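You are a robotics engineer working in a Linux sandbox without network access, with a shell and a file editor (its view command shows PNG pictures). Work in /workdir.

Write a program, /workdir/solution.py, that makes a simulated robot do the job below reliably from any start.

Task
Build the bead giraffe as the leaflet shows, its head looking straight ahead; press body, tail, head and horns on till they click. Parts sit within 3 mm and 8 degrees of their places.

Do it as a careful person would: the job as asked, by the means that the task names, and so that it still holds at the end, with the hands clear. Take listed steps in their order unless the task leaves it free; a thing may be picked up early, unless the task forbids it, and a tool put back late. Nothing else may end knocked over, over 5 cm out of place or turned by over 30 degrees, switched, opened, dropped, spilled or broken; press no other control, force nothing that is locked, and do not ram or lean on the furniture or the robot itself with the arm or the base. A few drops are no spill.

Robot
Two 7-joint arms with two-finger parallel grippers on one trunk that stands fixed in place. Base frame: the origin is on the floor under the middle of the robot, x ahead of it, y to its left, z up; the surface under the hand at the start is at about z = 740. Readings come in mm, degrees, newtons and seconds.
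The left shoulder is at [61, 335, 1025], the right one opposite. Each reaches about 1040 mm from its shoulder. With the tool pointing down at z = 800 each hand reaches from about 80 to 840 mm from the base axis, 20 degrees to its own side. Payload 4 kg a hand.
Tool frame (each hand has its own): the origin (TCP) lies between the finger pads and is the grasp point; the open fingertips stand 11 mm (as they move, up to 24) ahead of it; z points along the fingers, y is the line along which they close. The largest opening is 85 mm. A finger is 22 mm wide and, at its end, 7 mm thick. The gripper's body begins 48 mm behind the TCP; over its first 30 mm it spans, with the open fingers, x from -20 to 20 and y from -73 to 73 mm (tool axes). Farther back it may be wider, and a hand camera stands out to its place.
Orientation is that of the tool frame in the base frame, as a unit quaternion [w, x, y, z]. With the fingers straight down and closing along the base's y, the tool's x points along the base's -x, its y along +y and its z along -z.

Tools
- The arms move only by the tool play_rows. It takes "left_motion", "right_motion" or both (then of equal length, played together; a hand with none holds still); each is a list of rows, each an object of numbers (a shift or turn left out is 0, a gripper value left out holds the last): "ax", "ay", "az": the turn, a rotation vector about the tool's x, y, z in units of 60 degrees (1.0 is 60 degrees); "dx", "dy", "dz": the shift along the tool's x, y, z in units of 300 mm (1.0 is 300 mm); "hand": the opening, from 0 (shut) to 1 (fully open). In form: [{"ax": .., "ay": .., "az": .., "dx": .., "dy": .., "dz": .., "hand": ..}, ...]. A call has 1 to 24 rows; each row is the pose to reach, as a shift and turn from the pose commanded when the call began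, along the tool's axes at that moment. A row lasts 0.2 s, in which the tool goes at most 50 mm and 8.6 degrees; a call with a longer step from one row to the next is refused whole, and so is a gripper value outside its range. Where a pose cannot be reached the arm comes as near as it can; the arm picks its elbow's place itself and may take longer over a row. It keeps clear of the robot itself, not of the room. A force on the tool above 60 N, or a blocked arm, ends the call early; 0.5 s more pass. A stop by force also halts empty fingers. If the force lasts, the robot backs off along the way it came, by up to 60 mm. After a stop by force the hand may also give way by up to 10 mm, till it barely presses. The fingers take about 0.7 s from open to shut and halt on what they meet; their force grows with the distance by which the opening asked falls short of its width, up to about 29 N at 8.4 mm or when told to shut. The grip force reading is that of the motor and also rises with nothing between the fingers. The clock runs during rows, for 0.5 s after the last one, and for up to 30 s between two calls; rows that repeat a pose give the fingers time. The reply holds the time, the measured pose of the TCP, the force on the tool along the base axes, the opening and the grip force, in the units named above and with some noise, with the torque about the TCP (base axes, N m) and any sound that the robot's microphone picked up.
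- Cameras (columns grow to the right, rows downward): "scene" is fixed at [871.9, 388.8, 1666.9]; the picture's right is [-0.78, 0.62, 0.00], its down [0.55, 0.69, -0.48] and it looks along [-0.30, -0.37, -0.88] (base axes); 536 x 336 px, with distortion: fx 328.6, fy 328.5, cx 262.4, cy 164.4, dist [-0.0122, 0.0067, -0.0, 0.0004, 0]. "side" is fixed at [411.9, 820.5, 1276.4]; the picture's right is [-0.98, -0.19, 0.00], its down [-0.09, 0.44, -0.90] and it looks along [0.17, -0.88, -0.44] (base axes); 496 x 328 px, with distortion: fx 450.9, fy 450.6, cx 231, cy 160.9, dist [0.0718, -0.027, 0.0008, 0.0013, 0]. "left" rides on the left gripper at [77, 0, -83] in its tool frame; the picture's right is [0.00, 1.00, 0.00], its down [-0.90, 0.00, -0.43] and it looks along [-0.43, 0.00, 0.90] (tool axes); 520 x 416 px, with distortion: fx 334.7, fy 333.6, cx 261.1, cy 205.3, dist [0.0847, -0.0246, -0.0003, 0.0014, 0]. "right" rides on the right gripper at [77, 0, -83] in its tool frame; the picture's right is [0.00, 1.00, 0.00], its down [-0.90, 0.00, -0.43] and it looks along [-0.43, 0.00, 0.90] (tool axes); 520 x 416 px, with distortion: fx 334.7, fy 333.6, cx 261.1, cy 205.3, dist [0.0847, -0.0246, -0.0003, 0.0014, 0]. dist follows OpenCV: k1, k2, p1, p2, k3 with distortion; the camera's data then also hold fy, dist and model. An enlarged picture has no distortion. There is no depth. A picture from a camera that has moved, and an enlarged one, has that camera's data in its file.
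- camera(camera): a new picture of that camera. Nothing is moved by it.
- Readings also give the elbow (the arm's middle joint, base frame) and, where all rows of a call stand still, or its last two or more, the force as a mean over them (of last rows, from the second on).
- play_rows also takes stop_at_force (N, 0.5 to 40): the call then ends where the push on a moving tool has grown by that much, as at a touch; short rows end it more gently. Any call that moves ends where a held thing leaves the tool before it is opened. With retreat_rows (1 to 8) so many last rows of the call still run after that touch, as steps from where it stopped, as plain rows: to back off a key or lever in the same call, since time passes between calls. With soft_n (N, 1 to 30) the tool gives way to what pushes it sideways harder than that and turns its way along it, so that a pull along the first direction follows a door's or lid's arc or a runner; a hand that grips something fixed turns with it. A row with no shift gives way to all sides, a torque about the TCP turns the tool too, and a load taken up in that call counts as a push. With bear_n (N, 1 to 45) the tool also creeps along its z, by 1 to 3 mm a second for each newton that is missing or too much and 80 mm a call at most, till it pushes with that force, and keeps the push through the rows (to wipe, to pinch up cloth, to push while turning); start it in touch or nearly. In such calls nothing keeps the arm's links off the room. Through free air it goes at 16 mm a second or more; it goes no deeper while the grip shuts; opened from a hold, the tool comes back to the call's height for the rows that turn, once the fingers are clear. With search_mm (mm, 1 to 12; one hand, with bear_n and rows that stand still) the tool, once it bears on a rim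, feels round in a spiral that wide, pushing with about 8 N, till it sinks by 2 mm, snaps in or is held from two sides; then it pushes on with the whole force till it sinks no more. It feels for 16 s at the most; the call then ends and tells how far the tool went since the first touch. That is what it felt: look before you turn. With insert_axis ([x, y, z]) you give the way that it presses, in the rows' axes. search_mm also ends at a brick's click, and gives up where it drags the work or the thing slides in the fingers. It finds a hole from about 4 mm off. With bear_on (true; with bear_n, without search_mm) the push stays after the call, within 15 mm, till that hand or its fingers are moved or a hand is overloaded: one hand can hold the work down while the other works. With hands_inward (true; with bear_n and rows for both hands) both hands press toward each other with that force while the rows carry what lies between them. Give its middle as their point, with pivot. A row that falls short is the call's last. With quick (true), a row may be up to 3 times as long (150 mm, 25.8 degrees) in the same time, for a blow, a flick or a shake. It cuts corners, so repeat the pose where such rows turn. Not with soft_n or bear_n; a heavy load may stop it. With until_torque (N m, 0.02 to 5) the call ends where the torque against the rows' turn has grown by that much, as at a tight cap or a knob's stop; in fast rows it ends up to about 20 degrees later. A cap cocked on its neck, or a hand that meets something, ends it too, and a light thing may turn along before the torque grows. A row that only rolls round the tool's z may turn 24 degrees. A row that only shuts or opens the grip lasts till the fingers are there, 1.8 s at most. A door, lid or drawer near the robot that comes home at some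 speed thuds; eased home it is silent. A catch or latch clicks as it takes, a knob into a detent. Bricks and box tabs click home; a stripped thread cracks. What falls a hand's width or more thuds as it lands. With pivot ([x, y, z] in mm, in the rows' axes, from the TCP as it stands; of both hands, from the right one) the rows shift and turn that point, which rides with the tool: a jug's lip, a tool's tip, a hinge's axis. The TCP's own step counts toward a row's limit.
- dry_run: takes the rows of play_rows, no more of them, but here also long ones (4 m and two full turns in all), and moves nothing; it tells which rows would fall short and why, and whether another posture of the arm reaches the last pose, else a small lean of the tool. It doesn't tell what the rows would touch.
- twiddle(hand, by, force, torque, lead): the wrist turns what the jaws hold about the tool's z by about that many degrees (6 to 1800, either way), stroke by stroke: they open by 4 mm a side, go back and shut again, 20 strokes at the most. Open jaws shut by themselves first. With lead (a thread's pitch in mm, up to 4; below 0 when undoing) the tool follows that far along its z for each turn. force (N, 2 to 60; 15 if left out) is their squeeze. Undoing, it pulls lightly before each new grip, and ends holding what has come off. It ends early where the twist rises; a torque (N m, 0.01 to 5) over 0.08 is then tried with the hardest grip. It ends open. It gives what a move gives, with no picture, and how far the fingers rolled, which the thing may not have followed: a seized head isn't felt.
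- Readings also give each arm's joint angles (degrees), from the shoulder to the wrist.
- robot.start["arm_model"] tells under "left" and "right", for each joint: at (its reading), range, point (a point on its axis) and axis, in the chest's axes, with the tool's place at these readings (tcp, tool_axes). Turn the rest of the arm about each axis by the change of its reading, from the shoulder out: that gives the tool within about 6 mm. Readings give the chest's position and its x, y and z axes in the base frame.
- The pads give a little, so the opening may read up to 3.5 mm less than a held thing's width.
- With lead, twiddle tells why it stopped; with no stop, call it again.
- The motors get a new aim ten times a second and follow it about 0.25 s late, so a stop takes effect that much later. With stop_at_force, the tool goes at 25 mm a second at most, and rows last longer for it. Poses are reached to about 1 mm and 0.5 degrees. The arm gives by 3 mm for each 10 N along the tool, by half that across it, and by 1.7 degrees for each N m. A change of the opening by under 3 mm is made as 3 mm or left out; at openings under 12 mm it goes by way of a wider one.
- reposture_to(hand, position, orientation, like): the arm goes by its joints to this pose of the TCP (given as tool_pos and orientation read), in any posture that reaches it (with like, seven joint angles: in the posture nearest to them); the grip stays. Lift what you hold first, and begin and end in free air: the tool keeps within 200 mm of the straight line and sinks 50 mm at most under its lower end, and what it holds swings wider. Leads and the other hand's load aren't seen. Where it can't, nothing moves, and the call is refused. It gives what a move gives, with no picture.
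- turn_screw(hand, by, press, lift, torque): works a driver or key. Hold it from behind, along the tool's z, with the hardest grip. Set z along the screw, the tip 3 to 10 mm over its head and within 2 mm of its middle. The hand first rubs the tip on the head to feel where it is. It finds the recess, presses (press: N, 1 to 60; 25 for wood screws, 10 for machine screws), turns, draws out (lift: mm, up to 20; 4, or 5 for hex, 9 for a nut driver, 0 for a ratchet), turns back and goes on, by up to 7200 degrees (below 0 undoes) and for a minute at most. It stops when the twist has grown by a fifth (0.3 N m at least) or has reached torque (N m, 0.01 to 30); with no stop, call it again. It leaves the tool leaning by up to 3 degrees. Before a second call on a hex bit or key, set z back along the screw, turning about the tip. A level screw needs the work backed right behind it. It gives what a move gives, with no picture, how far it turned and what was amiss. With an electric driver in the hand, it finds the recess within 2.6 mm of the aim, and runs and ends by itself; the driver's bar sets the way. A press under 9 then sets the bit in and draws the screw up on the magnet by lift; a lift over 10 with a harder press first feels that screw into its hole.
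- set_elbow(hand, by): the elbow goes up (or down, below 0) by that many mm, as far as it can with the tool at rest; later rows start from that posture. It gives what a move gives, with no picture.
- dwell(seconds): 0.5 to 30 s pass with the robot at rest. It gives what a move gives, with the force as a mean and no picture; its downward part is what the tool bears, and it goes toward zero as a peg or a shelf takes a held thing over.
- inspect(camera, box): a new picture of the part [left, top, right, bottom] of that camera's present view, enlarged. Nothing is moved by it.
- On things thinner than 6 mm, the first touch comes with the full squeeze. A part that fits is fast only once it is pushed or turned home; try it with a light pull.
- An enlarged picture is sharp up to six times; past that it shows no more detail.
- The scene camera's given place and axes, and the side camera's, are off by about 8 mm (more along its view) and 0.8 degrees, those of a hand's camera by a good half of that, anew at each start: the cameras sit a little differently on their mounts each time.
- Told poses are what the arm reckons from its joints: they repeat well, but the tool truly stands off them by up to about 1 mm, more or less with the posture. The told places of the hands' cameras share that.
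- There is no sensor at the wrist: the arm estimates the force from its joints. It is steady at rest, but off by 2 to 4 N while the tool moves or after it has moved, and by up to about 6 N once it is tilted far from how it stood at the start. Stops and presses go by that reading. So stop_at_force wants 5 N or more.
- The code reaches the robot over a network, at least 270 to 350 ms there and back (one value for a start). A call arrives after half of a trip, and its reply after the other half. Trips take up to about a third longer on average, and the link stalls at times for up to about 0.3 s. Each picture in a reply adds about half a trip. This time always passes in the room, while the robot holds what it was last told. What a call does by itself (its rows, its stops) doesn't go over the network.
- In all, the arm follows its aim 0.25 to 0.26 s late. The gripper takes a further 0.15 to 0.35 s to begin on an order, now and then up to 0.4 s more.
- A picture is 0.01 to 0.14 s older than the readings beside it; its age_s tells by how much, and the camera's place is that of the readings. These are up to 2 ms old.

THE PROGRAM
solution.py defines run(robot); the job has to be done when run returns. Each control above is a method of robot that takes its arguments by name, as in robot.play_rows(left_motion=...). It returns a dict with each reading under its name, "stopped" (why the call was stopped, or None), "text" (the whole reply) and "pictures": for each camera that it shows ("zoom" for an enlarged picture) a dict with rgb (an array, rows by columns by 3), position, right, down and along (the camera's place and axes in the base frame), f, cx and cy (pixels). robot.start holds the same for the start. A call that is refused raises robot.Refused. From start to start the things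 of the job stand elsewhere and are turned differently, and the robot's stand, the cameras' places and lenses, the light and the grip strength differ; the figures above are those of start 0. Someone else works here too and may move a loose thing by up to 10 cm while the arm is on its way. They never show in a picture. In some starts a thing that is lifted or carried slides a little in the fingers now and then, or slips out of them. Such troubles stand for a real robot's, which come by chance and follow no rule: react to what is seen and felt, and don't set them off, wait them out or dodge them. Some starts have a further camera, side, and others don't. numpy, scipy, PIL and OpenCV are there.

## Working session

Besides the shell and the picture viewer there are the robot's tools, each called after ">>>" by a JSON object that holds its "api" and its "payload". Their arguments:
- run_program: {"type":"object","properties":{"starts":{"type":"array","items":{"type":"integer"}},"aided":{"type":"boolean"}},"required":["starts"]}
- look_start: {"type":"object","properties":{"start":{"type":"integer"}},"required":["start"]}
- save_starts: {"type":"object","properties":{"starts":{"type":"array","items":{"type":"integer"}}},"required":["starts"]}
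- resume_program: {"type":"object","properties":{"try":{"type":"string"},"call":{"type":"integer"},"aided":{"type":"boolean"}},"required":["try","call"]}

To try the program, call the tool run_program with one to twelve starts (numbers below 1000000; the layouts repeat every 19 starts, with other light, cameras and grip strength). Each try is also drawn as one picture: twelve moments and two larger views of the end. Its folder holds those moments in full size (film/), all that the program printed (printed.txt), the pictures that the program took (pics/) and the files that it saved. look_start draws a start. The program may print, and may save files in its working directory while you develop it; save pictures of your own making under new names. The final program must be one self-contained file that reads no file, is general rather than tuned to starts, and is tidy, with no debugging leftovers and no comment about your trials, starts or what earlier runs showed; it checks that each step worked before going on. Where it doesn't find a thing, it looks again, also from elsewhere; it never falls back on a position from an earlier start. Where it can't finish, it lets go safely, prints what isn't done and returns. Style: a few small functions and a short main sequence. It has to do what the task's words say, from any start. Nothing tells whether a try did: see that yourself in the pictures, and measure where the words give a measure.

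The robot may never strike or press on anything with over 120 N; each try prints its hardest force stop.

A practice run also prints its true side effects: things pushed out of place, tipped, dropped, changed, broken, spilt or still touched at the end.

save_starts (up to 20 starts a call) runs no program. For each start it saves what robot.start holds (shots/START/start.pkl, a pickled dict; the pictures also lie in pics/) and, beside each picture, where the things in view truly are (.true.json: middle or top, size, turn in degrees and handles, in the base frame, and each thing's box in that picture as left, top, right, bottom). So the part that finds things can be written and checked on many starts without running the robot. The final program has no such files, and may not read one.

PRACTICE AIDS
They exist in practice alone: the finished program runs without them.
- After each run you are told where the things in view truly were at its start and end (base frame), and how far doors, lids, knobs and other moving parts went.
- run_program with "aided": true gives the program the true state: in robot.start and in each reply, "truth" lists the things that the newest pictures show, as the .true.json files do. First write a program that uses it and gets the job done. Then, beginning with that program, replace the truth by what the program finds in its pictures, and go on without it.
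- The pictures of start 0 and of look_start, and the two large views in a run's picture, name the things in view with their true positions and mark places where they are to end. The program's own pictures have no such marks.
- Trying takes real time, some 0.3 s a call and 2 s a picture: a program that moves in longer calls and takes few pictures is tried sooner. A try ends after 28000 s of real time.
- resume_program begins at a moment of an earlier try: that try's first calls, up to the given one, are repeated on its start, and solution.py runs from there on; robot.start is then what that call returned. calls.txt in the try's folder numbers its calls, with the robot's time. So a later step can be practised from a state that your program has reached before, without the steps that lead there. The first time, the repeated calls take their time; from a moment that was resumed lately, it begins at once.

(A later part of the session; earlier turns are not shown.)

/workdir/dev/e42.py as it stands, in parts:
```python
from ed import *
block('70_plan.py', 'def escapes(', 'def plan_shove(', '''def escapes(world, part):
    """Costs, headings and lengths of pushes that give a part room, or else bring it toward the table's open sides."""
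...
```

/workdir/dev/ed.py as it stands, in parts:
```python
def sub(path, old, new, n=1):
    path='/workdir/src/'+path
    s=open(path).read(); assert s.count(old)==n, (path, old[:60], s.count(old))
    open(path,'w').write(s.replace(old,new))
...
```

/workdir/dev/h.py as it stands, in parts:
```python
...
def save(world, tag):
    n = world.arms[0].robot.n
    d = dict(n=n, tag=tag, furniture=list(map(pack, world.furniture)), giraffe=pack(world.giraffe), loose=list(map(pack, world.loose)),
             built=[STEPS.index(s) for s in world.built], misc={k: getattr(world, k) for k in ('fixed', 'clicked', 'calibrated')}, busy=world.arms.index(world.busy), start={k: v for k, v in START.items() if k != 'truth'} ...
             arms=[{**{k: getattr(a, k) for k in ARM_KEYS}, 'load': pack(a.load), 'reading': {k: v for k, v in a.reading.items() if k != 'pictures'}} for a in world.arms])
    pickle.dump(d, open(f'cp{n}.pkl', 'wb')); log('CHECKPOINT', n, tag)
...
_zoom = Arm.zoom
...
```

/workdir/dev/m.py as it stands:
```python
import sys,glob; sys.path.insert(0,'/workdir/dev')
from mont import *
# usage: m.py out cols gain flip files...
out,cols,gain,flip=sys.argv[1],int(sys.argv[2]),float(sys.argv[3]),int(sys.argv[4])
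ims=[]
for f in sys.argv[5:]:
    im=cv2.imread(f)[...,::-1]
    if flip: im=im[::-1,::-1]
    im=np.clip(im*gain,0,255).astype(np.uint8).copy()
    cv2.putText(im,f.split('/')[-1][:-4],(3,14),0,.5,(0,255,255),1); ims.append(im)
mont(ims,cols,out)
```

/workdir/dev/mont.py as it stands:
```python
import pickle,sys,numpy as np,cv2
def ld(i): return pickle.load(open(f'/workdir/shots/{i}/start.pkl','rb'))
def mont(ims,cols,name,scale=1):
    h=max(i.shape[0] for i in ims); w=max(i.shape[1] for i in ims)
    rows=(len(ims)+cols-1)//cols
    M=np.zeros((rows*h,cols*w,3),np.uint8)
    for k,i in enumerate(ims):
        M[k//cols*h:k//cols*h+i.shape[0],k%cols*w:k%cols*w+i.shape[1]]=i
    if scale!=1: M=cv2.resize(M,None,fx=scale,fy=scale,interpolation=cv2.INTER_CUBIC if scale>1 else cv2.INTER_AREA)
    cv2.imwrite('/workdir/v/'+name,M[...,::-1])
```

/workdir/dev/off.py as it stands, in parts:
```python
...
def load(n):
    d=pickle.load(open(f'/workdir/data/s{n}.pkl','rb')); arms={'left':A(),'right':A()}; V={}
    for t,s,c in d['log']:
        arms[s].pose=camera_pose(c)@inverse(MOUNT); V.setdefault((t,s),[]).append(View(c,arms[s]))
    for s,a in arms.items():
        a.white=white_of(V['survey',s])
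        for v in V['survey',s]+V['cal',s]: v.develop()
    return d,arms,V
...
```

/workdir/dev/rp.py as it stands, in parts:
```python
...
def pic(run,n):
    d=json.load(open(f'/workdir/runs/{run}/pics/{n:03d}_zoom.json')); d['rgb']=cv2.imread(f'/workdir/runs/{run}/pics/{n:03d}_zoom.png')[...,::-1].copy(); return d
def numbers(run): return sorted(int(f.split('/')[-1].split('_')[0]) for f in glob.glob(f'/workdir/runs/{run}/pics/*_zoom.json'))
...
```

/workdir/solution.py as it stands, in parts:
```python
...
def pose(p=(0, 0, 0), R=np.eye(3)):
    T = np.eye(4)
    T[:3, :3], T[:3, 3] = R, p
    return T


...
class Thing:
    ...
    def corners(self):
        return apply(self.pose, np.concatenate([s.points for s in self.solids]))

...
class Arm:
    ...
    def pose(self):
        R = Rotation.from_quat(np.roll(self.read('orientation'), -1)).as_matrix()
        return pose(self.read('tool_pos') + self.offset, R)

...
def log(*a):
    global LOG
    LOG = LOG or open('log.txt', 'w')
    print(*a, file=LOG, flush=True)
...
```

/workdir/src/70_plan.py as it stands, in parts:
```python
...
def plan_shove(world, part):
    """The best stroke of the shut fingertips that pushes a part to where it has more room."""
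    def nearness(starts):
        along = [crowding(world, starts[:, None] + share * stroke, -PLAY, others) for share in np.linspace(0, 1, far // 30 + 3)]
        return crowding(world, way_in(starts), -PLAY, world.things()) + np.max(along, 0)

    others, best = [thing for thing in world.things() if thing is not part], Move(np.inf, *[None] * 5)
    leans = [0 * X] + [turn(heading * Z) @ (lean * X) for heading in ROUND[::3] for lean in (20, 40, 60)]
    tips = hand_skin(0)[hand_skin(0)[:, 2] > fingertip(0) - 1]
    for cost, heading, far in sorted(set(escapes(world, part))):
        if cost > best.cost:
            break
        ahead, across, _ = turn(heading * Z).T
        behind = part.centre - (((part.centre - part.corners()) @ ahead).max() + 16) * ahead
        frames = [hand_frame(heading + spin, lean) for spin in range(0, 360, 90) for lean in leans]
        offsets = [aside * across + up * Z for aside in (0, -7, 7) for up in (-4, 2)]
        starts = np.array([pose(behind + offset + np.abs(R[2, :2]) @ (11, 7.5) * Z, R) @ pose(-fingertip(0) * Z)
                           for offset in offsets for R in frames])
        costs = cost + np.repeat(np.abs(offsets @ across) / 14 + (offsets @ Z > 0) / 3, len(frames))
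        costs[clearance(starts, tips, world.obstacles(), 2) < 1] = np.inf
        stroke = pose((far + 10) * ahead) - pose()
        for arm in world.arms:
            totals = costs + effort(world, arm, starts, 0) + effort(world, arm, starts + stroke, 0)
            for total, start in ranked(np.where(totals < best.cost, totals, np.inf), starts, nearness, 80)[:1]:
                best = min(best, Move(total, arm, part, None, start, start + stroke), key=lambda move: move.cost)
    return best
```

```bash
cd /workdir; grep -n "plan_\|CLOSER\|TROUBLE\|shove\|snap\|built\|LOAD" runs/051_start84/log.txt | cut -c1-250; cd runs/051_start84; ls pics/*zoom.png | awk -F/ '{print $2}' | sort -n | tail -24 | sed 's#^#pics/#' > /tmp/l.txt;  python3 ../../dev/m.py a.png 6 1 1 $(cat /tmp/l.txt); python3 -c "
from PIL import Image
im=Image.open('/workdir/v/a.png'); print(im.size)
w=1800; im.resize((w,int(im.size[1]*w/im.size[0]))).save('/workdir/v/a.png')"
```

```text
15:built 17
99:  plan_mount cpu2 NONE
100:  plan_mount cpu0 l c1.5 w12 tip[-4.4  0.  15.2] lean10/80 b39 horn[380.   60.  747.6] y180.0 t90.0 s0.62
101:  plan_mount cpu2 NONE
102:  plan_mount cpu1 l c1.7 w12 tip[-4.4  0.  15.2] lean10/80 b39 horn[380.   60.  747.6] y180.0 t90.0 s0.62
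103:  plan_mount cpu2 NONE
104:  plan_shift cpu1 NONE
105:  plan_shove cpu0 right c0.7 [ 529.4 -391.6  749.6] -> [ 499.9 -374.6  749.6] lean 0 horn[ 495.3 -372.   747.6] y109.6 t78.1 s0.62
106:996 t1974 shove>spread>grip r 3 [ 420.3 -519.4 1000.3] F [ 4.3 -3.   0.9] o 0.0 J-59,21,-43,95,15,69,2 
107:998 t1980 make_way>shove>travel r 20 [ 528.7 -390.9  987.8] F [ 2.9 -1.5  0.5] o 0.0 J-20,26,-18,85,8,70,-120 
108:999 t1982 make_way>shove>travel r 7 [ 529.2 -390.3  828.2] F [ 2.  -1.5 -0.9] o 0.0 J-18,38,-16,98,14,46,-124 
109:1000 t1984 make_way>shove>glide r 6 [ 529.5 -390.9  797.3] F [ 2.7 -2.1  1.2] o 0.0 J-17,41,-15,100,14,41,-125 
110:1001 t1987 make_way>shove>feel r 9 [ 529.1 -390.9  773.2] F [ 1.7 -1.7  0.1] o 0.0 J-16,44,-13,100,15,38,-125 
111:1002 t1990 make_way>shove>feel r 15 [ 500.2 -374.5  774.6] F [ 4.2 -5.2  1.2] o 0.0 J-15,41,-14,106,16,35,-128 
112:1003 t1993 make_way>shove>glide r 8 [ 500.3 -373.8  830.1] F [ 2.8 -0.6 -0.7] o 0.0 J-16,35,-15,104,13,43,-126 
124:CLOSER [ 495.3 -372.   747.6] 260 out ['block[ 620.5 -349.3  754. ] y-0.2 t0.0 s0.69', 'horn[ 495.3 -372.   747.6] y109.6 t78.1 s0.62'] in ['block[ 620.4 -349.4  755.4] y-0.0 t3.5 s0.61', 'horn[ 489.8 -367.7  746.1] y-147.8 t90.5 s0.59']
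125:  plan_mount cpu0 l c2.1 w12 tip[-5.1  0.   9.8] lean60/30 b63 horn[ 489.8 -367.7  746.1] y-147.8 t90.5 s0.59
209:LOAD horn 1039 mouth [ 1.5 -0.1  0. ] turn [ 0.1 -0.5  0. ] m 0.79
287:LOAD horn 1050 mouth [1.5 0.  0. ] turn [0.1 0.4 0. ] m 0.63
315:1076 t2142 build>press>push l 3 [ 569.6 -118.3 1033.5] F [-1.6  0.2  9.8] o 0.0 J66,53,75,53,119,-87,-150 heard: snap
(3120, 1668)
```

View /workdir/v/a.png

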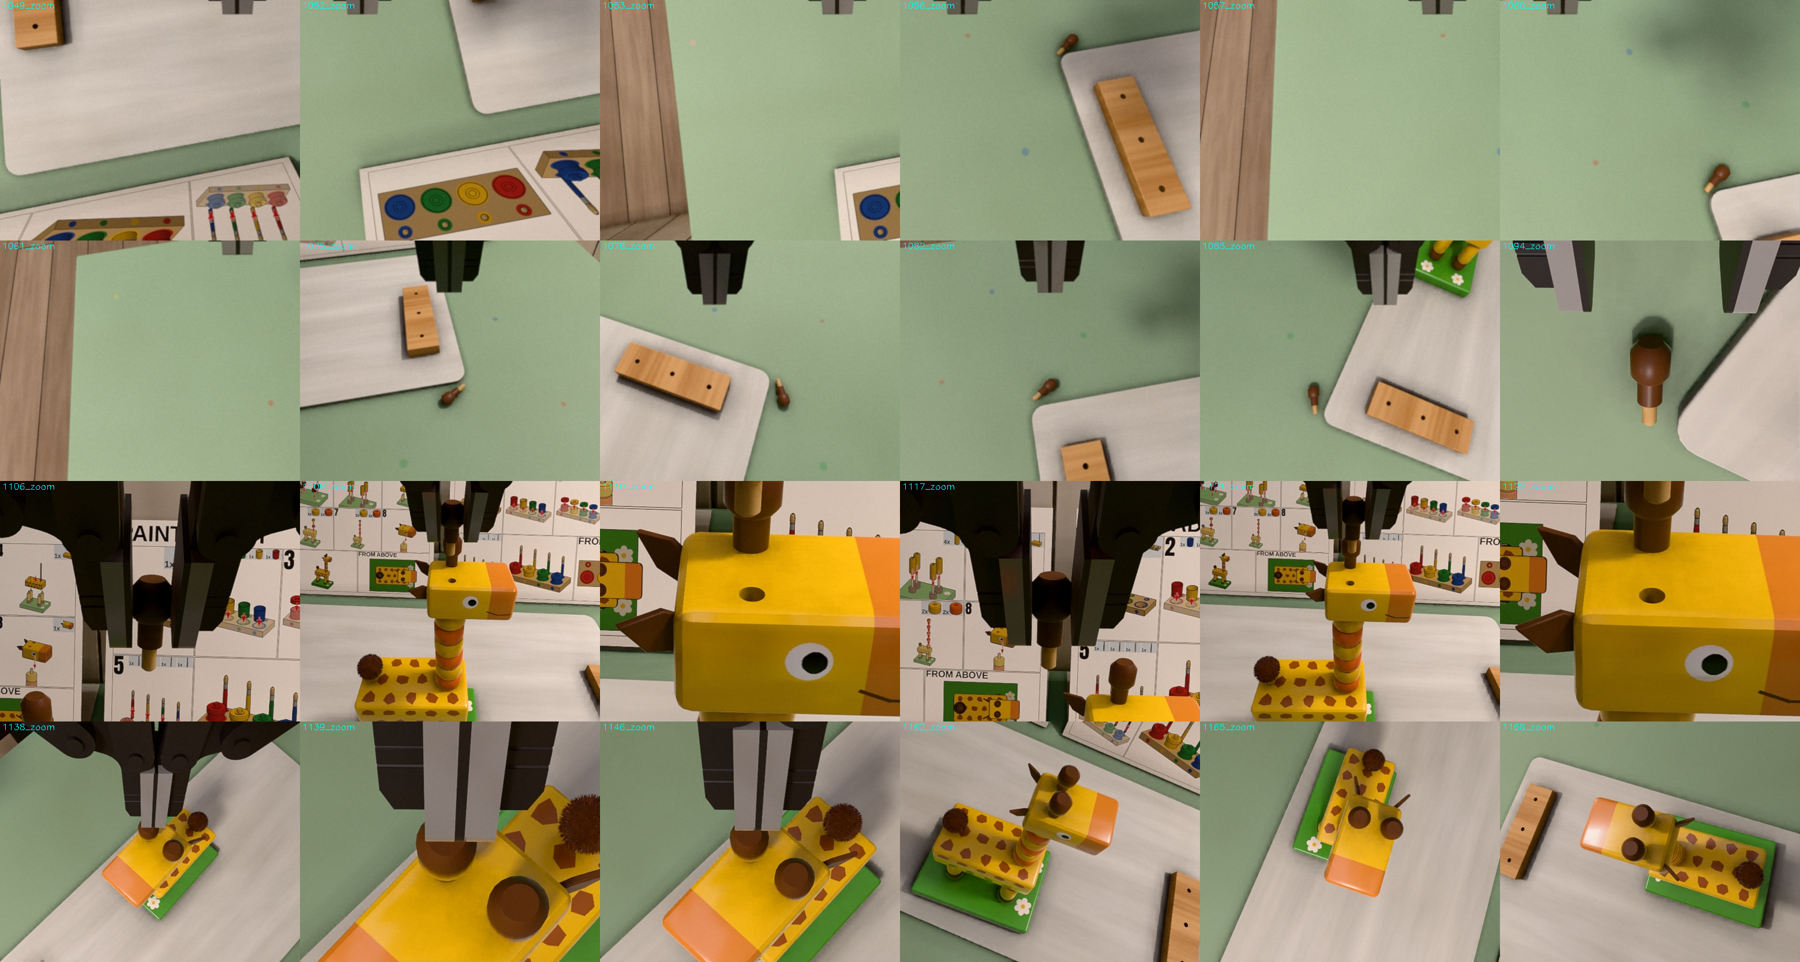

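```bash
cd /workdir/dev; cat > e43.py <<'EOF'
from ed import *
sub('70_plan.py', '''        behind = part.centre - (((part.centre - part.corners()) @ ahead).max() + 16) * ahead
''', '''        back = ((part.centre - part.corners()) @ ahead).max() + 16
        behind, stroke = part.centre - back * ahead, pose((far + min(back, 40) - 12) * ahead) - pose()
''')
sub('70_plan.py', '''        stroke = pose((far + 10) * ahead) - pose()
''', '')
EOF
python3 e43.py; python3 build.py; python3 lint.py | head -5; sed -n '/^def escapes/,/^# -----/p' ../solution.py; timeout 200 python3 o30.py 8 5 2>&1 | grep -v '^\[((' | sed "s/SHOVE //g; s/'//g; s/lean/l/g" | tr -s ' ' | cut -c1-250
cd ..; grep -c "log(" solution.py
```

```text
1870 lines
unused ['_', 'run']
undefined []
attrs never read set()
max line 128 0
['AT_EASE = [-85, 35, -105, 103, 35, 90, 85]  # joint angles of a parked arm', "FLANGE = pose(WRIST * Z, turn(180 * Z))  # the tool as seen from the wrist's last joint", 'self.aim, self.readings = self.pose, 1  # the commanded pose, and how many readings vouch for it', 'self.load = None  # the held thing, posed in the tool frame', "self.source, self.width = None, 0  # the hand's pose and opening when it took that thing", 'self.tried = []  # poses that were tried for the present step', '# -- reach', '# -- moving', 'detour = 0 if flipped else max(min(abs(end[0] - start[0]), 110) - start[1] - end[1], 0) / 2  # a straight wrist may flip', '# -- looking', '# The ways a part can rest: a turn that lays it on a side, and the headings worth trying.', 'self.clicked = False  # whether the part that was put on last has been heard to click', "self.fixed = {'base'}  # what is not moved out of the way; the block may be, but only once", '# -- taking pictures', '# -- making sense of them', "# A step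 puts a part's origin at a seat on the base. The part first meets its mates, the rod tips", '# or the hole, when it is higher by entry. Parts that click are pressed at a point of their own.', '# Where a part can be pinched: the middle, the line of closing, the width there, and how little it is liked.', '# How a part is set down: upright if that can be done, else on a side from which it can be raised.', 'moved_by += 600 * ramp(np.abs(poses[:, 1, 3]), 100, 400)  # both arms should reach it', 'free = np.minimum.accumulate(gaps > min(gaps[0], 2) - 1 - fars / 40)  # it may graze along a wall', 'if step is HEAD and early < 1:  # its socket is snug from the mouth on', 'world.record(world.built + [step])  # it has dropped into place']
def escapes(world, part):
    """Costs, headings and lengths of pushes that give a part room, or else bring it toward the table's open sides."""
    floor, fars = part.corners()[:, 2].min(), np.arange(0, 120, 6)
    walls = [thing for thing in world.obstacles() if thing is not part and thing.corners()[:, 2].max() > floor + 3]
    for heading in ROUND:
        ways = fars[:, None] * turn(heading * Z)[:, 0]
        gaps, ends = clearance([pose(way) for way in ways], part.skin(), walls, 20), part.centre + ways
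        free = np.minimum.accumulate(gaps > min(gaps[0], 2) - 1 - fars / 40)  # it may graze along a wall
        free &= (fars > 10) & (world.furniture[0].distance(ends - 70 * Z) < -40)
        costs = ramp(gaps, 20, 0) * (9 - np.abs(ends[:, 1]) / 70 - fars / 70).clip(4) + fars / 70 + ramp(ends[:, 0], 560, 860)
        for usable in (free & (fars < most) for most in (25, 60, 120)):
            if usable.any():
                yield costs[usable].min(), heading, fars[usable][costs[usable].argmin()]


def plan_shove(world, part):
    """The best stroke of the shut fingertips that pushes a part to where it has more room."""
    def nearness(starts):
        along = [crowding(world, starts[:, None] + share * stroke, -PLAY, others) for share in np.linspace(0, 1, far // 30 + 3)]
        return crowding(world, way_in(starts), -PLAY, world.things()) + np.max(along, 0)

    others, best = [thing for thing in world.things() if thing is not part], Move(np.inf, *[None] * 5)
    leans = [0 * X] + [turn(heading * Z) @ (lean * X) for heading in ROUND[::3] for lean in (20, 40, 60)]
    tips = hand_skin(0)[hand_skin(0)[:, 2] > fingertip(0) - 1]
    for cost, heading, far in sorted(set(escapes(world, part))):
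        if cost > best.cost:
            break
        ahead, across, _ = turn(heading * Z).T
        back = ((part.centre - part.corners()) @ ahead).max() + 16
        behind, stroke = part.centre - back * ahead, pose((far + min(back, 40) - 12) * ahead) - pose()
        frames = [hand_frame(heading + spin, lean) for spin in range(0, 360, 90) for lean in leans]
        offsets = [aside * across + up * Z for aside in (0, -7, 7) for up in (-4, 2)]
        starts = np.array([pose(behind + offset + np.abs(R[2, :2]) @ (11, 7.5) * Z, R) @ pose(-fingertip(0) * Z)
                           for offset in offsets for R in frames])
        costs = cost + np.repeat(np.abs(offsets @ across) / 14 + (offsets @ Z > 0) / 3, len(frames))
        costs[clearance(starts, tips, world.obstacles(), 2) < 1] = np.inf
        for arm in world.arms:
            totals = costs + effort(world, arm, starts, 0) + effort(world, arm, starts + stroke, 0)
            for total, start in ranked(np.where(totals < best.cost, totals, np.inf), starts, nearness, 80)[:1]:
                best = min(best, Move(total, arm, part, None, start, start + stroke), key=lambda move: move.cost)
    return best


# ---------------------------------------------------------------- handling parts
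8 horn mat [ 736. -402. 747.] t83 y118 [t1, c1.4 [-0.3 -1. 0. ] far25 l20 z753.1]
5 horn mat [ 454. -110. 747.] t83 y-70 [t1, c0.8 [-0.7 -0.7 0. ] far37 l0 z748.5]
5 tail mat [769. -48. 749.] t78 y147 [t2, c8.4 [ 0.5 -0.9 0. ] far15 l20 z755.5]
5 tail leaflet [797. -5. 749.] t78 y-56 [t1, c7.9 [-0.3 1. 0. ] far45 l40 z759.1, t2, c6.5 [ 0. -1. 0.] far30 l20 z748.8, t2, c6.8 [ 0. -1. 0.] far42 l20 z749.5, t3, c6.4 [ 0. -1. 0.] far60 l20 z749.5, t3, c7.0 [0. 1. 0.] far21 l40 z758.1, no good gr
3
```

```bash
cd /workdir; grep -n "log(\|open(\|pickle\|import " solution.py
```

```text
8:import copy
9:import itertools
10:import re
11:from collections import Counter, namedtuple
13:import cv2
14:import numpy as np
15:from scipy import ndimage
16:from scipy.optimize import least_squares
17:from scipy.spatial.transform import Rotation
632:                np.log(260 / value) / 5]
639:    shades = np.log(pixels[pixels.min(1) > 30].astype(float))
702:        shades = cv2.blur(np.log(sample(view.rgb, pixels, normals, offsets) + 20), (3, 1))
```

>>> {"api": "run_program", "payload": {"starts": [87,88,92,99,104,105]}}

```text
start 87: the program ran to its end; ended at 2357 s after 1305 calls; force stops 0; side effects: none; picture: runs/052_start87/film.png
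truly, at the start (base frame, mm): giraffe base middle [487.0, 46.0, 792.0], turned -13.0 degrees; hoof bead middle [493.0, 197.0, 750.0], turned 99.0 degrees; leg bead middle [663.0, 178.0, 768.0], turned 1.0 degrees; hoof bead middle [471.0, -106.0, 748.0], turned 56.0 degrees; leg bead middle [745.0, 229.0, 768.0], turned 164.0 degrees; hoof bead middle [567.0, 217.0, 754.0], turned 48.0 degrees; leg bead middle [761.0, 165.0, 768.0], turned 163.0 degrees; hoof bead middle [617.0, -59.0, 754.0], turned -174.0 degrees; leg bead middle [714.0, 78.0, 768.0], turned -45.0 degrees; neck bead middle [503.0, -226.0, 751.0], turned -61.0 degrees; neck bead middle [363.0, -97.0, 748.0], turned -20.0 degrees; neck bead middle [597.0, -105.0, 754.0], turned -25.0 degrees; neck bead middle [538.0, -118.0, 754.0], turned -83.0 degrees; neck bead middle [654.0, 57.0, 754.0], turned 161.0 degrees; neck bead middle [672.0, 2.0, 754.0], turned -147.0 degrees; giraffe body middle [764.0, 77.0, 773.0], turned -16.0 degrees
truly, at the end (base frame, mm): giraffe base middle [418.0, 43.0, 787.0], turned -15.0 degrees; hoof bead middle [383.0, 38.0, 768.0], turned 122.0 degrees; leg bead middle [455.0, 53.0, 798.0], turned 97.0 degrees; hoof bead middle [455.0, 53.0, 768.0], turned 110.0 degrees; leg bead middle [390.0, 65.0, 798.0], turned 39.0 degrees; hoof bead middle [390.0, 65.0, 768.0], turned -71.0 degrees; leg bead middle [383.0, 38.0, 798.0], turned 55.0 degrees; hoof bead middle [445.0, 16.0, 768.0], turned -174.0 degrees; leg bead middle [446.0, 17.0, 798.0], turned -177.0 degrees; neck bead middle [224.0, 11.0, 57.0], turned -175.0 degrees; neck bead middle [450.0, 35.0, 882.0], turned -39.0 degrees; neck bead middle [450.0, 35.0, 866.0], turned 104.0 degrees; neck bead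 middle [450.0, 35.0, 914.0], turned -36.0 degrees; neck bead middle [450.0, 35.0, 898.0], turned -28.0 degrees; neck bead middle [672.0, 2.0, 754.0], turned -147.0 degrees; giraffe body middle [418.0, 43.0, 894.0], turned -15.0 degrees
Not done: no orange is in sight; Not done: not put on: orange, yellow, head, horn, horn

start 88: the program ran to its end; ended at 1739 s after 884 calls; force stops 0; side effects: none; picture: runs/052_start88/film.png
truly, at the start (base frame, mm): giraffe base middle [484.0, -86.0, 791.0], turned -156.0 degrees; hoof bead middle [612.0, 39.0, 754.0], turned -133.0 degrees; leg bead middle [709.0, 78.0, 768.0], turned -146.0 degrees; hoof bead middle [531.0, 81.0, 754.0], turned 63.0 degrees; leg bead middle [741.0, -9.0, 768.0], turned 138.0 degrees; hoof bead middle [462.0, -188.0, 748.0], turned -77.0 degrees; leg bead middle [639.0, -75.0, 768.0], turned -139.0 degrees; hoof bead middle [352.0, 61.0, 748.0], turned -146.0 degrees; leg bead middle [754.0, 29.0, 768.0], turned -145.0 degrees; neck bead middle [496.0, 28.0, 748.0], turned 2.0 degrees; neck bead middle [521.0, -197.0, 754.0], turned -81.0 degrees; neck bead middle [617.0, -35.0, 754.0], turned -15.0 degrees; neck bead middle [445.0, 63.0, 748.0], turned -102.0 degrees; neck bead middle [656.0, 53.0, 754.0], turned 106.0 degrees; neck bead middle [784.0, -79.0, 754.0], turned -154.0 degrees; giraffe body middle [778.0, -285.0, 773.0], turned 70.0 degrees
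truly, at the end (base frame, mm): giraffe base middle [418.0, -79.0, 787.0], turned -150.0 degrees; hoof bead middle [439.0, -51.0, 768.0], turned -40.0 degrees; leg bead middle [453.0, -75.0, 798.0], turned -95.0 degrees; hoof bead middle [453.0, -75.0, 768.0], turned 22.0 degrees; leg bead middle [379.0, -80.0, 798.0], turned 66.0 degrees; hoof bead middle [399.0, -112.0, 768.0], turned -108.0 degrees; leg bead middle [399.0, -112.0, 798.0], turned 25.0 degrees; hoof bead middle [380.0, -79.0, 768.0], turned -115.0 degrees; leg bead middle [439.0, -51.0, 798.0], turned -71.0 degrees; neck bead middle [389.0, -96.0, 866.0], turned -155.0 degrees; neck bead middle [389.0, -96.0, 914.0], turned -173.0 degrees; neck bead middle [389.0, -96.0, 898.0], turned -21.0 degrees; neck bead middle [389.0, -96.0, 882.0], turned 130.0 degrees; neck bead middle [389.0, -96.0, 930.0], turned -83.0 degrees; neck bead middle [389.0, -96.0, 946.0], turned -142.0 degrees; giraffe body middle [418.0, -79.0, 894.0], turned -150.0 degrees
The giraffe is built.

start 92: the program ran to its end; ended at 1976 s after 1004 calls; force stops 0; side effects: none; picture: runs/052_start92/film.png
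truly, at the start (base frame, mm): giraffe base middle [530.0, -61.0, 793.0], turned 92.0 degrees; hoof bead middle [390.0, 37.0, 748.0], turned -16.0 degrees; leg bead middle [655.0, 116.0, 768.0], turned -20.0 degrees; hoof bead middle [534.0, 239.0, 754.0], turned 44.0 degrees; leg bead middle [780.0, 191.0, 758.0], turned 142.0 degrees; hoof bead middle [451.0, 129.0, 751.0], turned -125.0 degrees; leg bead middle [626.0, 42.0, 768.0], turned -93.0 degrees; hoof bead middle [521.0, 134.0, 754.0], turned 12.0 degrees; leg bead middle [660.0, 223.0, 768.0], turned 38.0 degrees; neck bead middle [464.0, -233.0, 754.0], turned -33.0 degrees; neck bead middle [368.0, -89.0, 748.0], turned 32.0 degrees; neck bead middle [452.0, -185.0, 751.0], turned -53.0 degrees; neck bead middle [333.0, -170.0, 748.0], turned -132.0 degrees; neck bead middle [669.0, 152.0, 754.0], turned 0.0 degrees; neck bead middle [669.0, -193.0, 754.0], turned 64.0 degrees; giraffe body middle [685.0, 25.0, 819.0], turned -84.0 degrees
truly, at the end (base frame, mm): giraffe base middle [531.0, -65.0, 793.0], turned 94.0 degrees; hoof bead middle [510.0, -33.0, 774.0], turned 147.0 degrees; leg bead middle [548.0, -31.0, 804.0], turned 146.0 degrees; hoof bead middle [520.0, -99.0, 774.0], turned -7.0 degrees; leg bead middle [548.0, -97.0, 804.0], turned -108.0 degrees; hoof bead middle [547.0, -97.0, 774.0], turned 79.0 degrees; leg bead middle [510.0, -33.0, 804.0], turned -20.0 degrees; hoof bead middle [548.0, -31.0, 774.0], turned -122.0 degrees; leg bead middle [519.0, -98.0, 804.0], turned -49.0 degrees; neck bead middle [529.0, -32.0, 872.0], turned 127.0 degrees; neck bead middle [529.0, -32.0, 888.0], turned -136.0 degrees; neck bead middle [530.0, -32.0, 936.0], turned -73.0 degrees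; neck bead middle [530.0, -32.0, 952.0], turned 126.0 degrees; neck bead middle [529.0, -32.0, 904.0], turned 152.0 degrees; neck bead middle [530.0, -32.0, 920.0], turned -14.0 degrees; giraffe body middle [531.0, -65.0, 900.0], turned 93.0 degrees
The giraffe is built.

start 99: the program ran to its end; ended at 2333 s after 1166 calls; force stops 0; side effects: none; picture: runs/052_start99/film.png
truly, at the start (base frame, mm): giraffe base middle [462.0, 98.0, 791.0], turned 36.0 degrees; hoof bead middle [576.0, 35.0, 754.0], turned -68.0 degrees; leg bead middle [782.0, 84.0, 768.0], turned -101.0 degrees; hoof bead middle [476.0, 270.0, 748.0], turned 53.0 degrees; leg bead middle [799.0, 310.0, 768.0], turned 42.0 degrees; hoof bead middle [583.0, 133.0, 754.0], turned 143.0 degrees; leg bead middle [783.0, 268.0, 768.0], turned -64.0 degrees; hoof bead middle [597.0, 341.0, 754.0], turned 176.0 degrees; leg bead middle [633.0, 224.0, 768.0], turned -76.0 degrees; neck bead middle [560.0, 234.0, 754.0], turned 173.0 degrees; neck bead middle [363.0, -43.0, 748.0], turned -12.0 degrees; neck bead middle [501.0, -12.0, 751.0], turned -169.0 degrees; neck bead middle [615.0, 39.0, 754.0], turned -94.0 degrees; neck bead middle [734.0, 257.0, 754.0], turned 167.0 degrees; neck bead middle [672.0, 159.0, 754.0], turned 177.0 degrees; giraffe body middle [764.0, 165.0, 773.0], turned -178.0 degrees
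truly, at the end (base frame, mm): giraffe base middle [421.0, 98.0, 787.0], turned 29.0 degrees; hoof bead middle [459.0, 98.0, 768.0], turned 173.0 degrees; leg bead middle [399.0, 70.0, 798.0], turned 151.0 degrees; hoof bead middle [385.0, 94.0, 768.0], turned 160.0 degrees; leg bead middle [385.0, 94.0, 798.0], turned -8.0 degrees; hoof bead middle [440.0, 131.0, 768.0], turned -120.0 degrees; leg bead middle [459.0, 97.0, 798.0], turned -114.0 degrees; hoof bead middle [399.0, 70.0, 768.0], turned -98.0 degrees; leg bead middle [441.0, 131.0, 798.0], turned -5.0 degrees; neck bead middle [450.0, 114.0, 866.0], turned 6.0 degrees; neck bead middle [450.0, 114.0, 882.0], turned -63.0 degrees; neck bead middle [450.0, 114.0, 930.0], turned 178.0 degrees; neck bead middle [450.0, 114.0, 914.0], turned -2.0 degrees; neck bead middle [450.0, 114.0, 898.0], turned -135.0 degrees; neck bead middle [450.0, 114.0, 946.0], turned -165.0 degrees; giraffe body middle [421.0, 98.0, 894.0], turned 29.0 degrees
The giraffe is built.

start 104: the program ran to its end; ended at 1609 s after 839 calls; force stops 0; side effects: none; picture: runs/052_start104/film.png
truly, at the start (base frame, mm): giraffe base middle [535.0, 105.0, 793.0], turned -90.0 degrees; hoof bead middle [446.0, 348.0, 748.0], turned 9.0 degrees; leg bead middle [751.0, 284.0, 768.0], turned -10.0 degrees; hoof bead middle [371.0, 100.0, 748.0], turned 11.0 degrees; leg bead middle [615.0, 86.0, 768.0], turned 152.0 degrees; hoof bead middle [341.0, 289.0, 748.0], turned 62.0 degrees; leg bead middle [604.0, 293.0, 768.0], turned -165.0 degrees; hoof bead middle [427.0, 121.0, 748.0], turned -119.0 degrees; leg bead middle [655.0, 220.0, 768.0], turned -63.0 degrees; neck bead middle [538.0,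 209.0, 754.0], turned 53.0 degrees; neck bead middle [447.0, -103.0, 748.0], turned 167.0 degrees; neck bead middle [418.0, 2.0, 748.0], turned -29.0 degrees; neck bead middle [362.0, -78.0, 748.0], turned -164.0 degrees; neck bead middle [750.0, 198.0, 754.0], turned -98.0 degrees; neck bead middle [587.0, 228.0, 754.0], turned 131.0 degrees; giraffe body middle [704.0, 114.0, 773.0], turned 89.0 degrees
truly, at the end (base frame, mm): giraffe base middle [535.0, 107.0, 793.0], turned -89.0 degrees; hoof bead middle [549.0, 140.0, 774.0], turned 7.0 degrees; leg bead middle [520.0, 140.0, 804.0], turned -142.0 degrees; hoof bead middle [516.0, 74.0, 774.0], turned -7.0 degrees; leg bead middle [554.0, 75.0, 804.0], turned 172.0 degrees; hoof bead middle [521.0, 140.0, 774.0], turned -107.0 degrees; leg bead middle [549.0, 141.0, 804.0], turned 70.0 degrees; hoof bead middle [554.0, 75.0, 774.0], turned -179.0 degrees; leg bead middle [516.0, 75.0, 804.0], turned -70.0 degrees; neck bead middle [535.0, 74.0, 872.0], turned -87.0 degrees; neck bead middle [535.0, 74.0, 920.0], turned -26.0 degrees; neck bead middle [535.0, 74.0, 904.0], turned 116.0 degrees; neck bead middle [535.0, 74.0, 952.0], turned -142.0 degrees; neck bead middle [535.0, 75.0, 936.0], turned -166.0 degrees; neck bead middle [535.0, 74.0, 888.0], turned -49.0 degrees; giraffe body middle [535.0, 107.0, 900.0], turned -90.0 degrees
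The giraffe is built.

start 105: the program ran to its end; ended at 1878 s after 963 calls; force stops 0; side effects: none; picture: runs/052_start105/film.png
truly, at the start (base frame, mm): giraffe base middle [616.0, 46.0, 793.0], turned 21.0 degrees; hoof bead middle [592.0, 290.0, 754.0], turned 22.0 degrees; leg bead middle [750.0, 10.0, 768.0], turned -154.0 degrees; hoof bead middle [611.0, 202.0, 754.0], turned -86.0 degrees; leg bead middle [687.0, 213.0, 768.0], turned 84.0 degrees; hoof bead middle [491.0, 122.0, 748.0], turned 2.0 degrees; leg bead middle [858.0, 216.0, 768.0], turned -175.0 degrees; hoof bead middle [509.0, 292.0, 748.0], turned -170.0 degrees; leg bead middle [770.0, 266.0, 768.0], turned 112.0 degrees; neck bead middle [504.0, -48.0, 748.0], turned -94.0 degrees; neck bead middle [492.0, -171.0, 748.0], turned 144.0 degrees; neck bead middle [489.0, 18.0, 748.0], turned 13.0 degrees; neck bead middle [656.0, -138.0, 754.0], turned -90.0 degrees; neck bead middle [867.0, 159.0, 751.0], turned -82.0 degrees; neck bead middle [687.0, -87.0, 754.0], turned -58.0 degrees; giraffe body middle [791.0, 124.0, 773.0], turned 78.0 degrees
truly, at the end (base frame, mm): giraffe base middle [615.0, 47.0, 793.0], turned 21.0 degrees; hoof bead middle [580.0, 48.0, 774.0], turned -30.0 degrees; leg bead middle [639.0, 77.0, 804.0], turned 126.0 degrees; hoof bead middle [653.0, 41.0, 774.0], turned -94.0 degrees; leg bead middle [653.0, 42.0, 804.0], turned -11.0 degrees; hoof bead middle [639.0, 77.0, 774.0], turned -123.0 degrees; leg bead middle [590.0, 22.0, 804.0], turned 172.0 degrees; hoof bead middle [589.0, 22.0, 774.0], turned 99.0 degrees; leg bead middle [579.0, 48.0, 804.0], turned 17.0 degrees; neck bead middle [646.0, 59.0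, 904.0], turned 134.0 degrees; neck bead middle [646.0, 59.0, 952.0], turned 70.0 degrees; neck bead middle [646.0, 60.0, 872.0], turned -97.0 degrees; neck bead middle [646.0, 59.0, 920.0], turned -156.0 degrees; neck bead middle [646.0, 59.0, 936.0], turned 132.0 degrees; neck bead middle [646.0, 59.0, 888.0], turned -147.0 degrees; giraffe body middle [615.0, 47.0, 900.0], turned 21.0 degrees
The giraffe is built.
```

```bash
cd /workdir; cp solution.py dev/solution_052.py; cp -r src src_052; cd runs; for d in 052*; do ls $d/pics/*zoom.png | awk -F/ '{print $3}' | sort -n | tail -3 | sed "s#^#$d/pics/#"; done > /tmp/l.txt; cat /tmp/l.txt | cut -d/ -f1 | uniq | tr '\n' ' '; python3 ../dev/m.py a.png 6 1 1 $(cat /tmp/l.txt); python3 -c "
from PIL import Image
im=Image.open('/workdir/v/a.png'); print(im.size)
w=1800; im.resize((w,int(im.size[1]*w/im.size[0]))).save('/workdir/v/a.png')"; ls 052_start87/pics/*zoom.png | awk -F/ '{print $3}' | sort -n | sed 's/_zoom.png//' | tr '\n' ' ' | cut -c500-1500
```

```text
052_start104 052_start105 052_start87 052_start88 052_start92 052_start99 (3120, 1251)
 634 637 638 646 650 660 663 664 672 680 692 695 696 704 711 721 724 725 734 741 761 775 778 782 785 792 793 796 797 800 801 805 806 809 810 813 814 818 819 822 823 826 827 830 831 834 835 838 839 845 846 849 850 853 854 857 858 861 862 865 866 871 872 875 876 879 880 883 884 887 888 891 892 893 896 900 903 909 910 913 914 918 919 922 923 926 927 930 931 935 936 939 940 943 944 947 948 951 952 955 956 962 963 966 967 970 971 974 975 978 979 982 983 988 989 992 993 996 997 1000 1001 1004 1005 1008 1009 1010 1013 1017 1020 1026 1027 1030 1031 1034 1035 1038 1039 1043 1044 1047 1048 1052 1053 1056 1057 1060 1061 1064 1065 1068 1069 1072 1073 1080 1081 1084 1085 1088 1089 1092 1093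 1096 1097 1100 1101 1105 1106 1109 1110 1113 1114 1117 1118 1121 1122 1126 1127 1128 1131 1135 1138 1144 1145 1148 1149 1152 1153 1156 1157 1160 1161 1164 1165 1169 1170 1173 1174 1177 1178 1182 1183 1186 1187 1190 1191 1197 1198 1201 1202 1205 1206 1209 1210 1213 1214 1217 1218 1222 1223 1226 1227 1230 1231 1234
```

View /workdir/v/a.png

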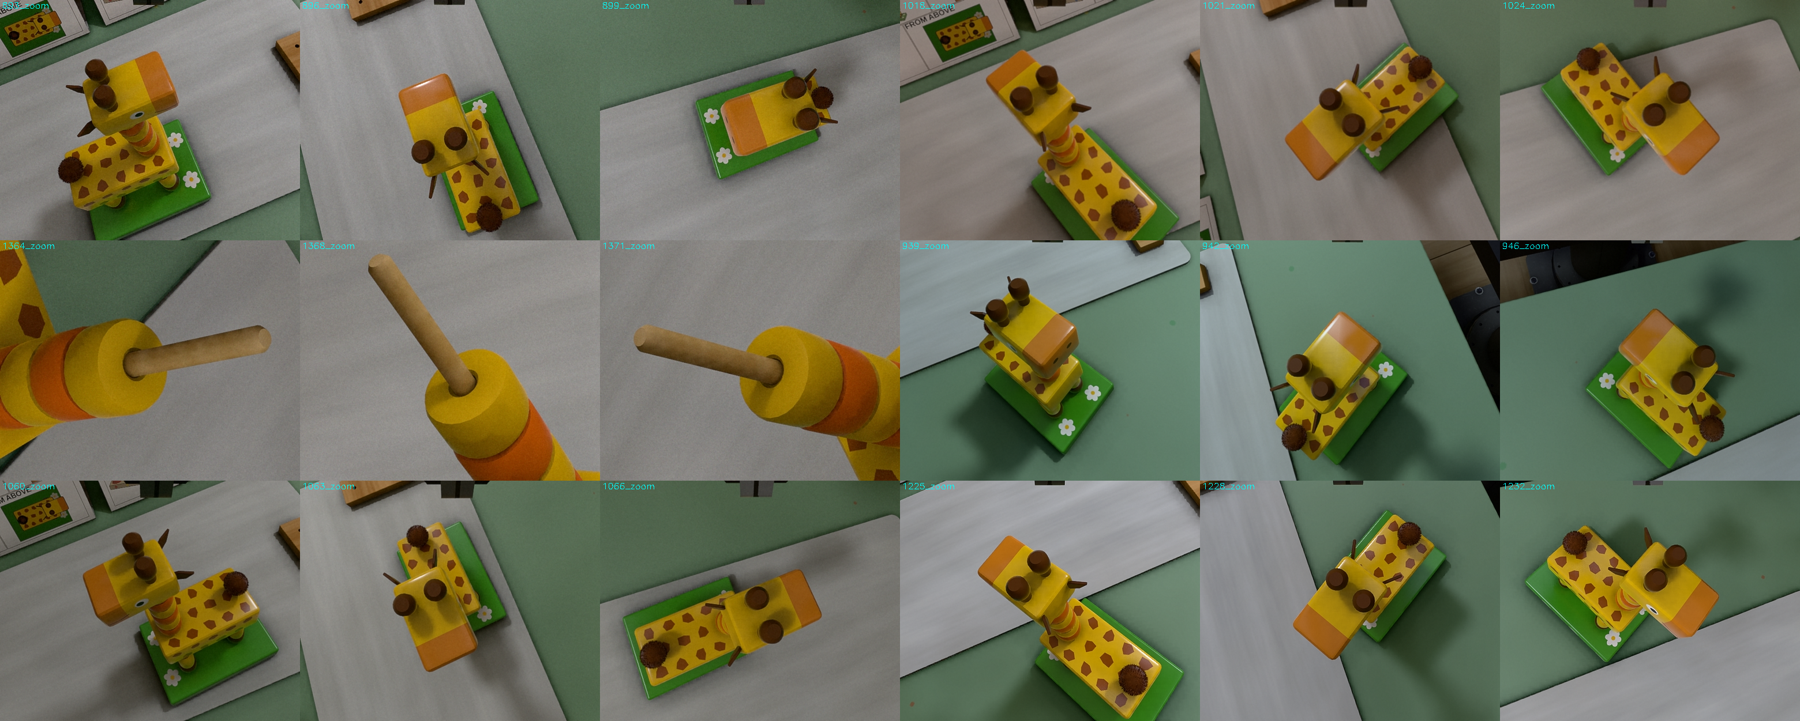

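View /workdir/runs/052_start87/film.png

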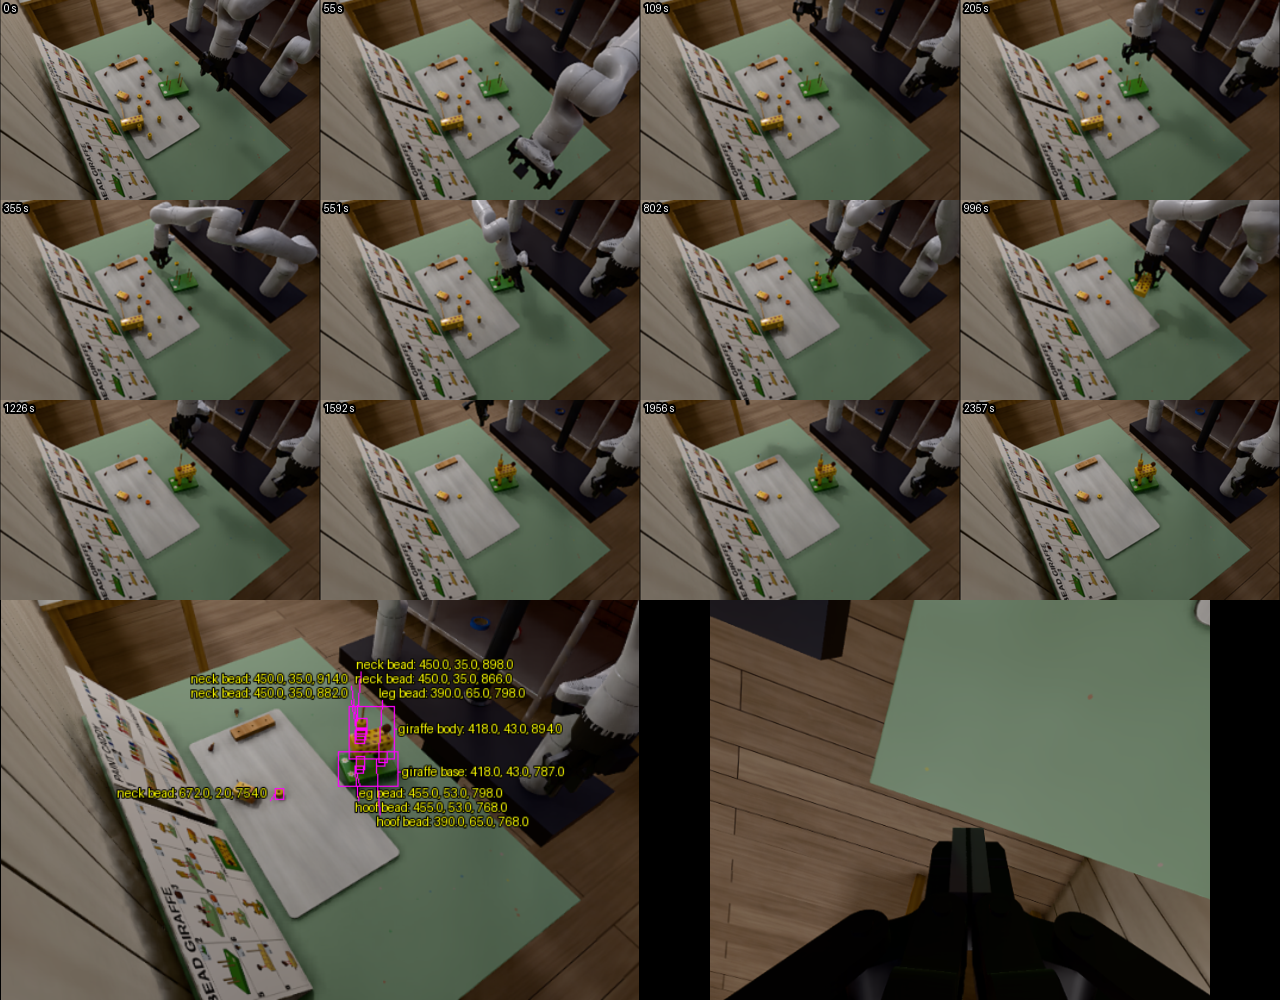

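```bash
cd /workdir/runs/052_start87; python3 ../../dev/m.py a.png 5 1 1 $(for n in 704 711 721 724 725 734 741 761 775 778; do echo pics/${n}_zoom.png; done); python3 -c "
from PIL import Image
im=Image.open('/workdir/v/a.png'); w=1500; im.resize((w,int(im.size[1]*w/im.size[0]))).save('/workdir/v/a.png')
import json
for n in (734,741,761,775): print(n, [round(x) for x in json.load(open(f'pics/{n}_zoom.json'))['position']])"; awk '$1>=688 && $1<=730' calls.txt | tr '\n' ';'
```

```text
734 [376, 52, 1101]
741 [388, -240, 879]
761 [553, -198, 906]
775 [315, -102, 1017]
688 1404.8 s play_rows;689 1407.0 s play_rows;690 1410.5 s play_rows;691 1411.7 s play_rows;692 1413.5 s play_rows;693 1415.9 s play_rows;694 1416.4 s dry_run;695 1421.5 s play_rows;696 1424.2 s play_rows;697 1426.0 s play_rows;698 1426.3 s dry_run;699 1431.1 s play_rows;700 1433.4 s play_rows;701 1433.7 s inspect;702 1435.8 s play_rows;703 1438.7 s play_rows;704 1440.5 s play_rows;705 1442.8 s play_rows;706 1443.1 s dry_run;707 1445.3 s play_rows;708 1445.7 s dry_run;709 1450.5 s play_rows;710 1451.4 s play_rows;711 1452.8 s play_rows;712 1453.2 s dry_run;713 1458.0 s play_rows;714 1462.2 s play_rows;715 1462.6 s inspect;716 1463.1 s dry_run;717 1467.0 s play_rows;718 1467.3 s inspect;719 1467.8 s dry_run;720 1472.6 s play_rows;721 1473.9 s play_rows;722 1474.2 s inspect;723 1474.7 s dry_run;724 1478.6 s play_rows;725 1478.9 s inspect;726 1479.4 s dry_run;727 1484.3 s play_rows;728 1487.9 s play_rows;729 1493.0 s reposture_to;730 1493.3 s dry_run;
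```

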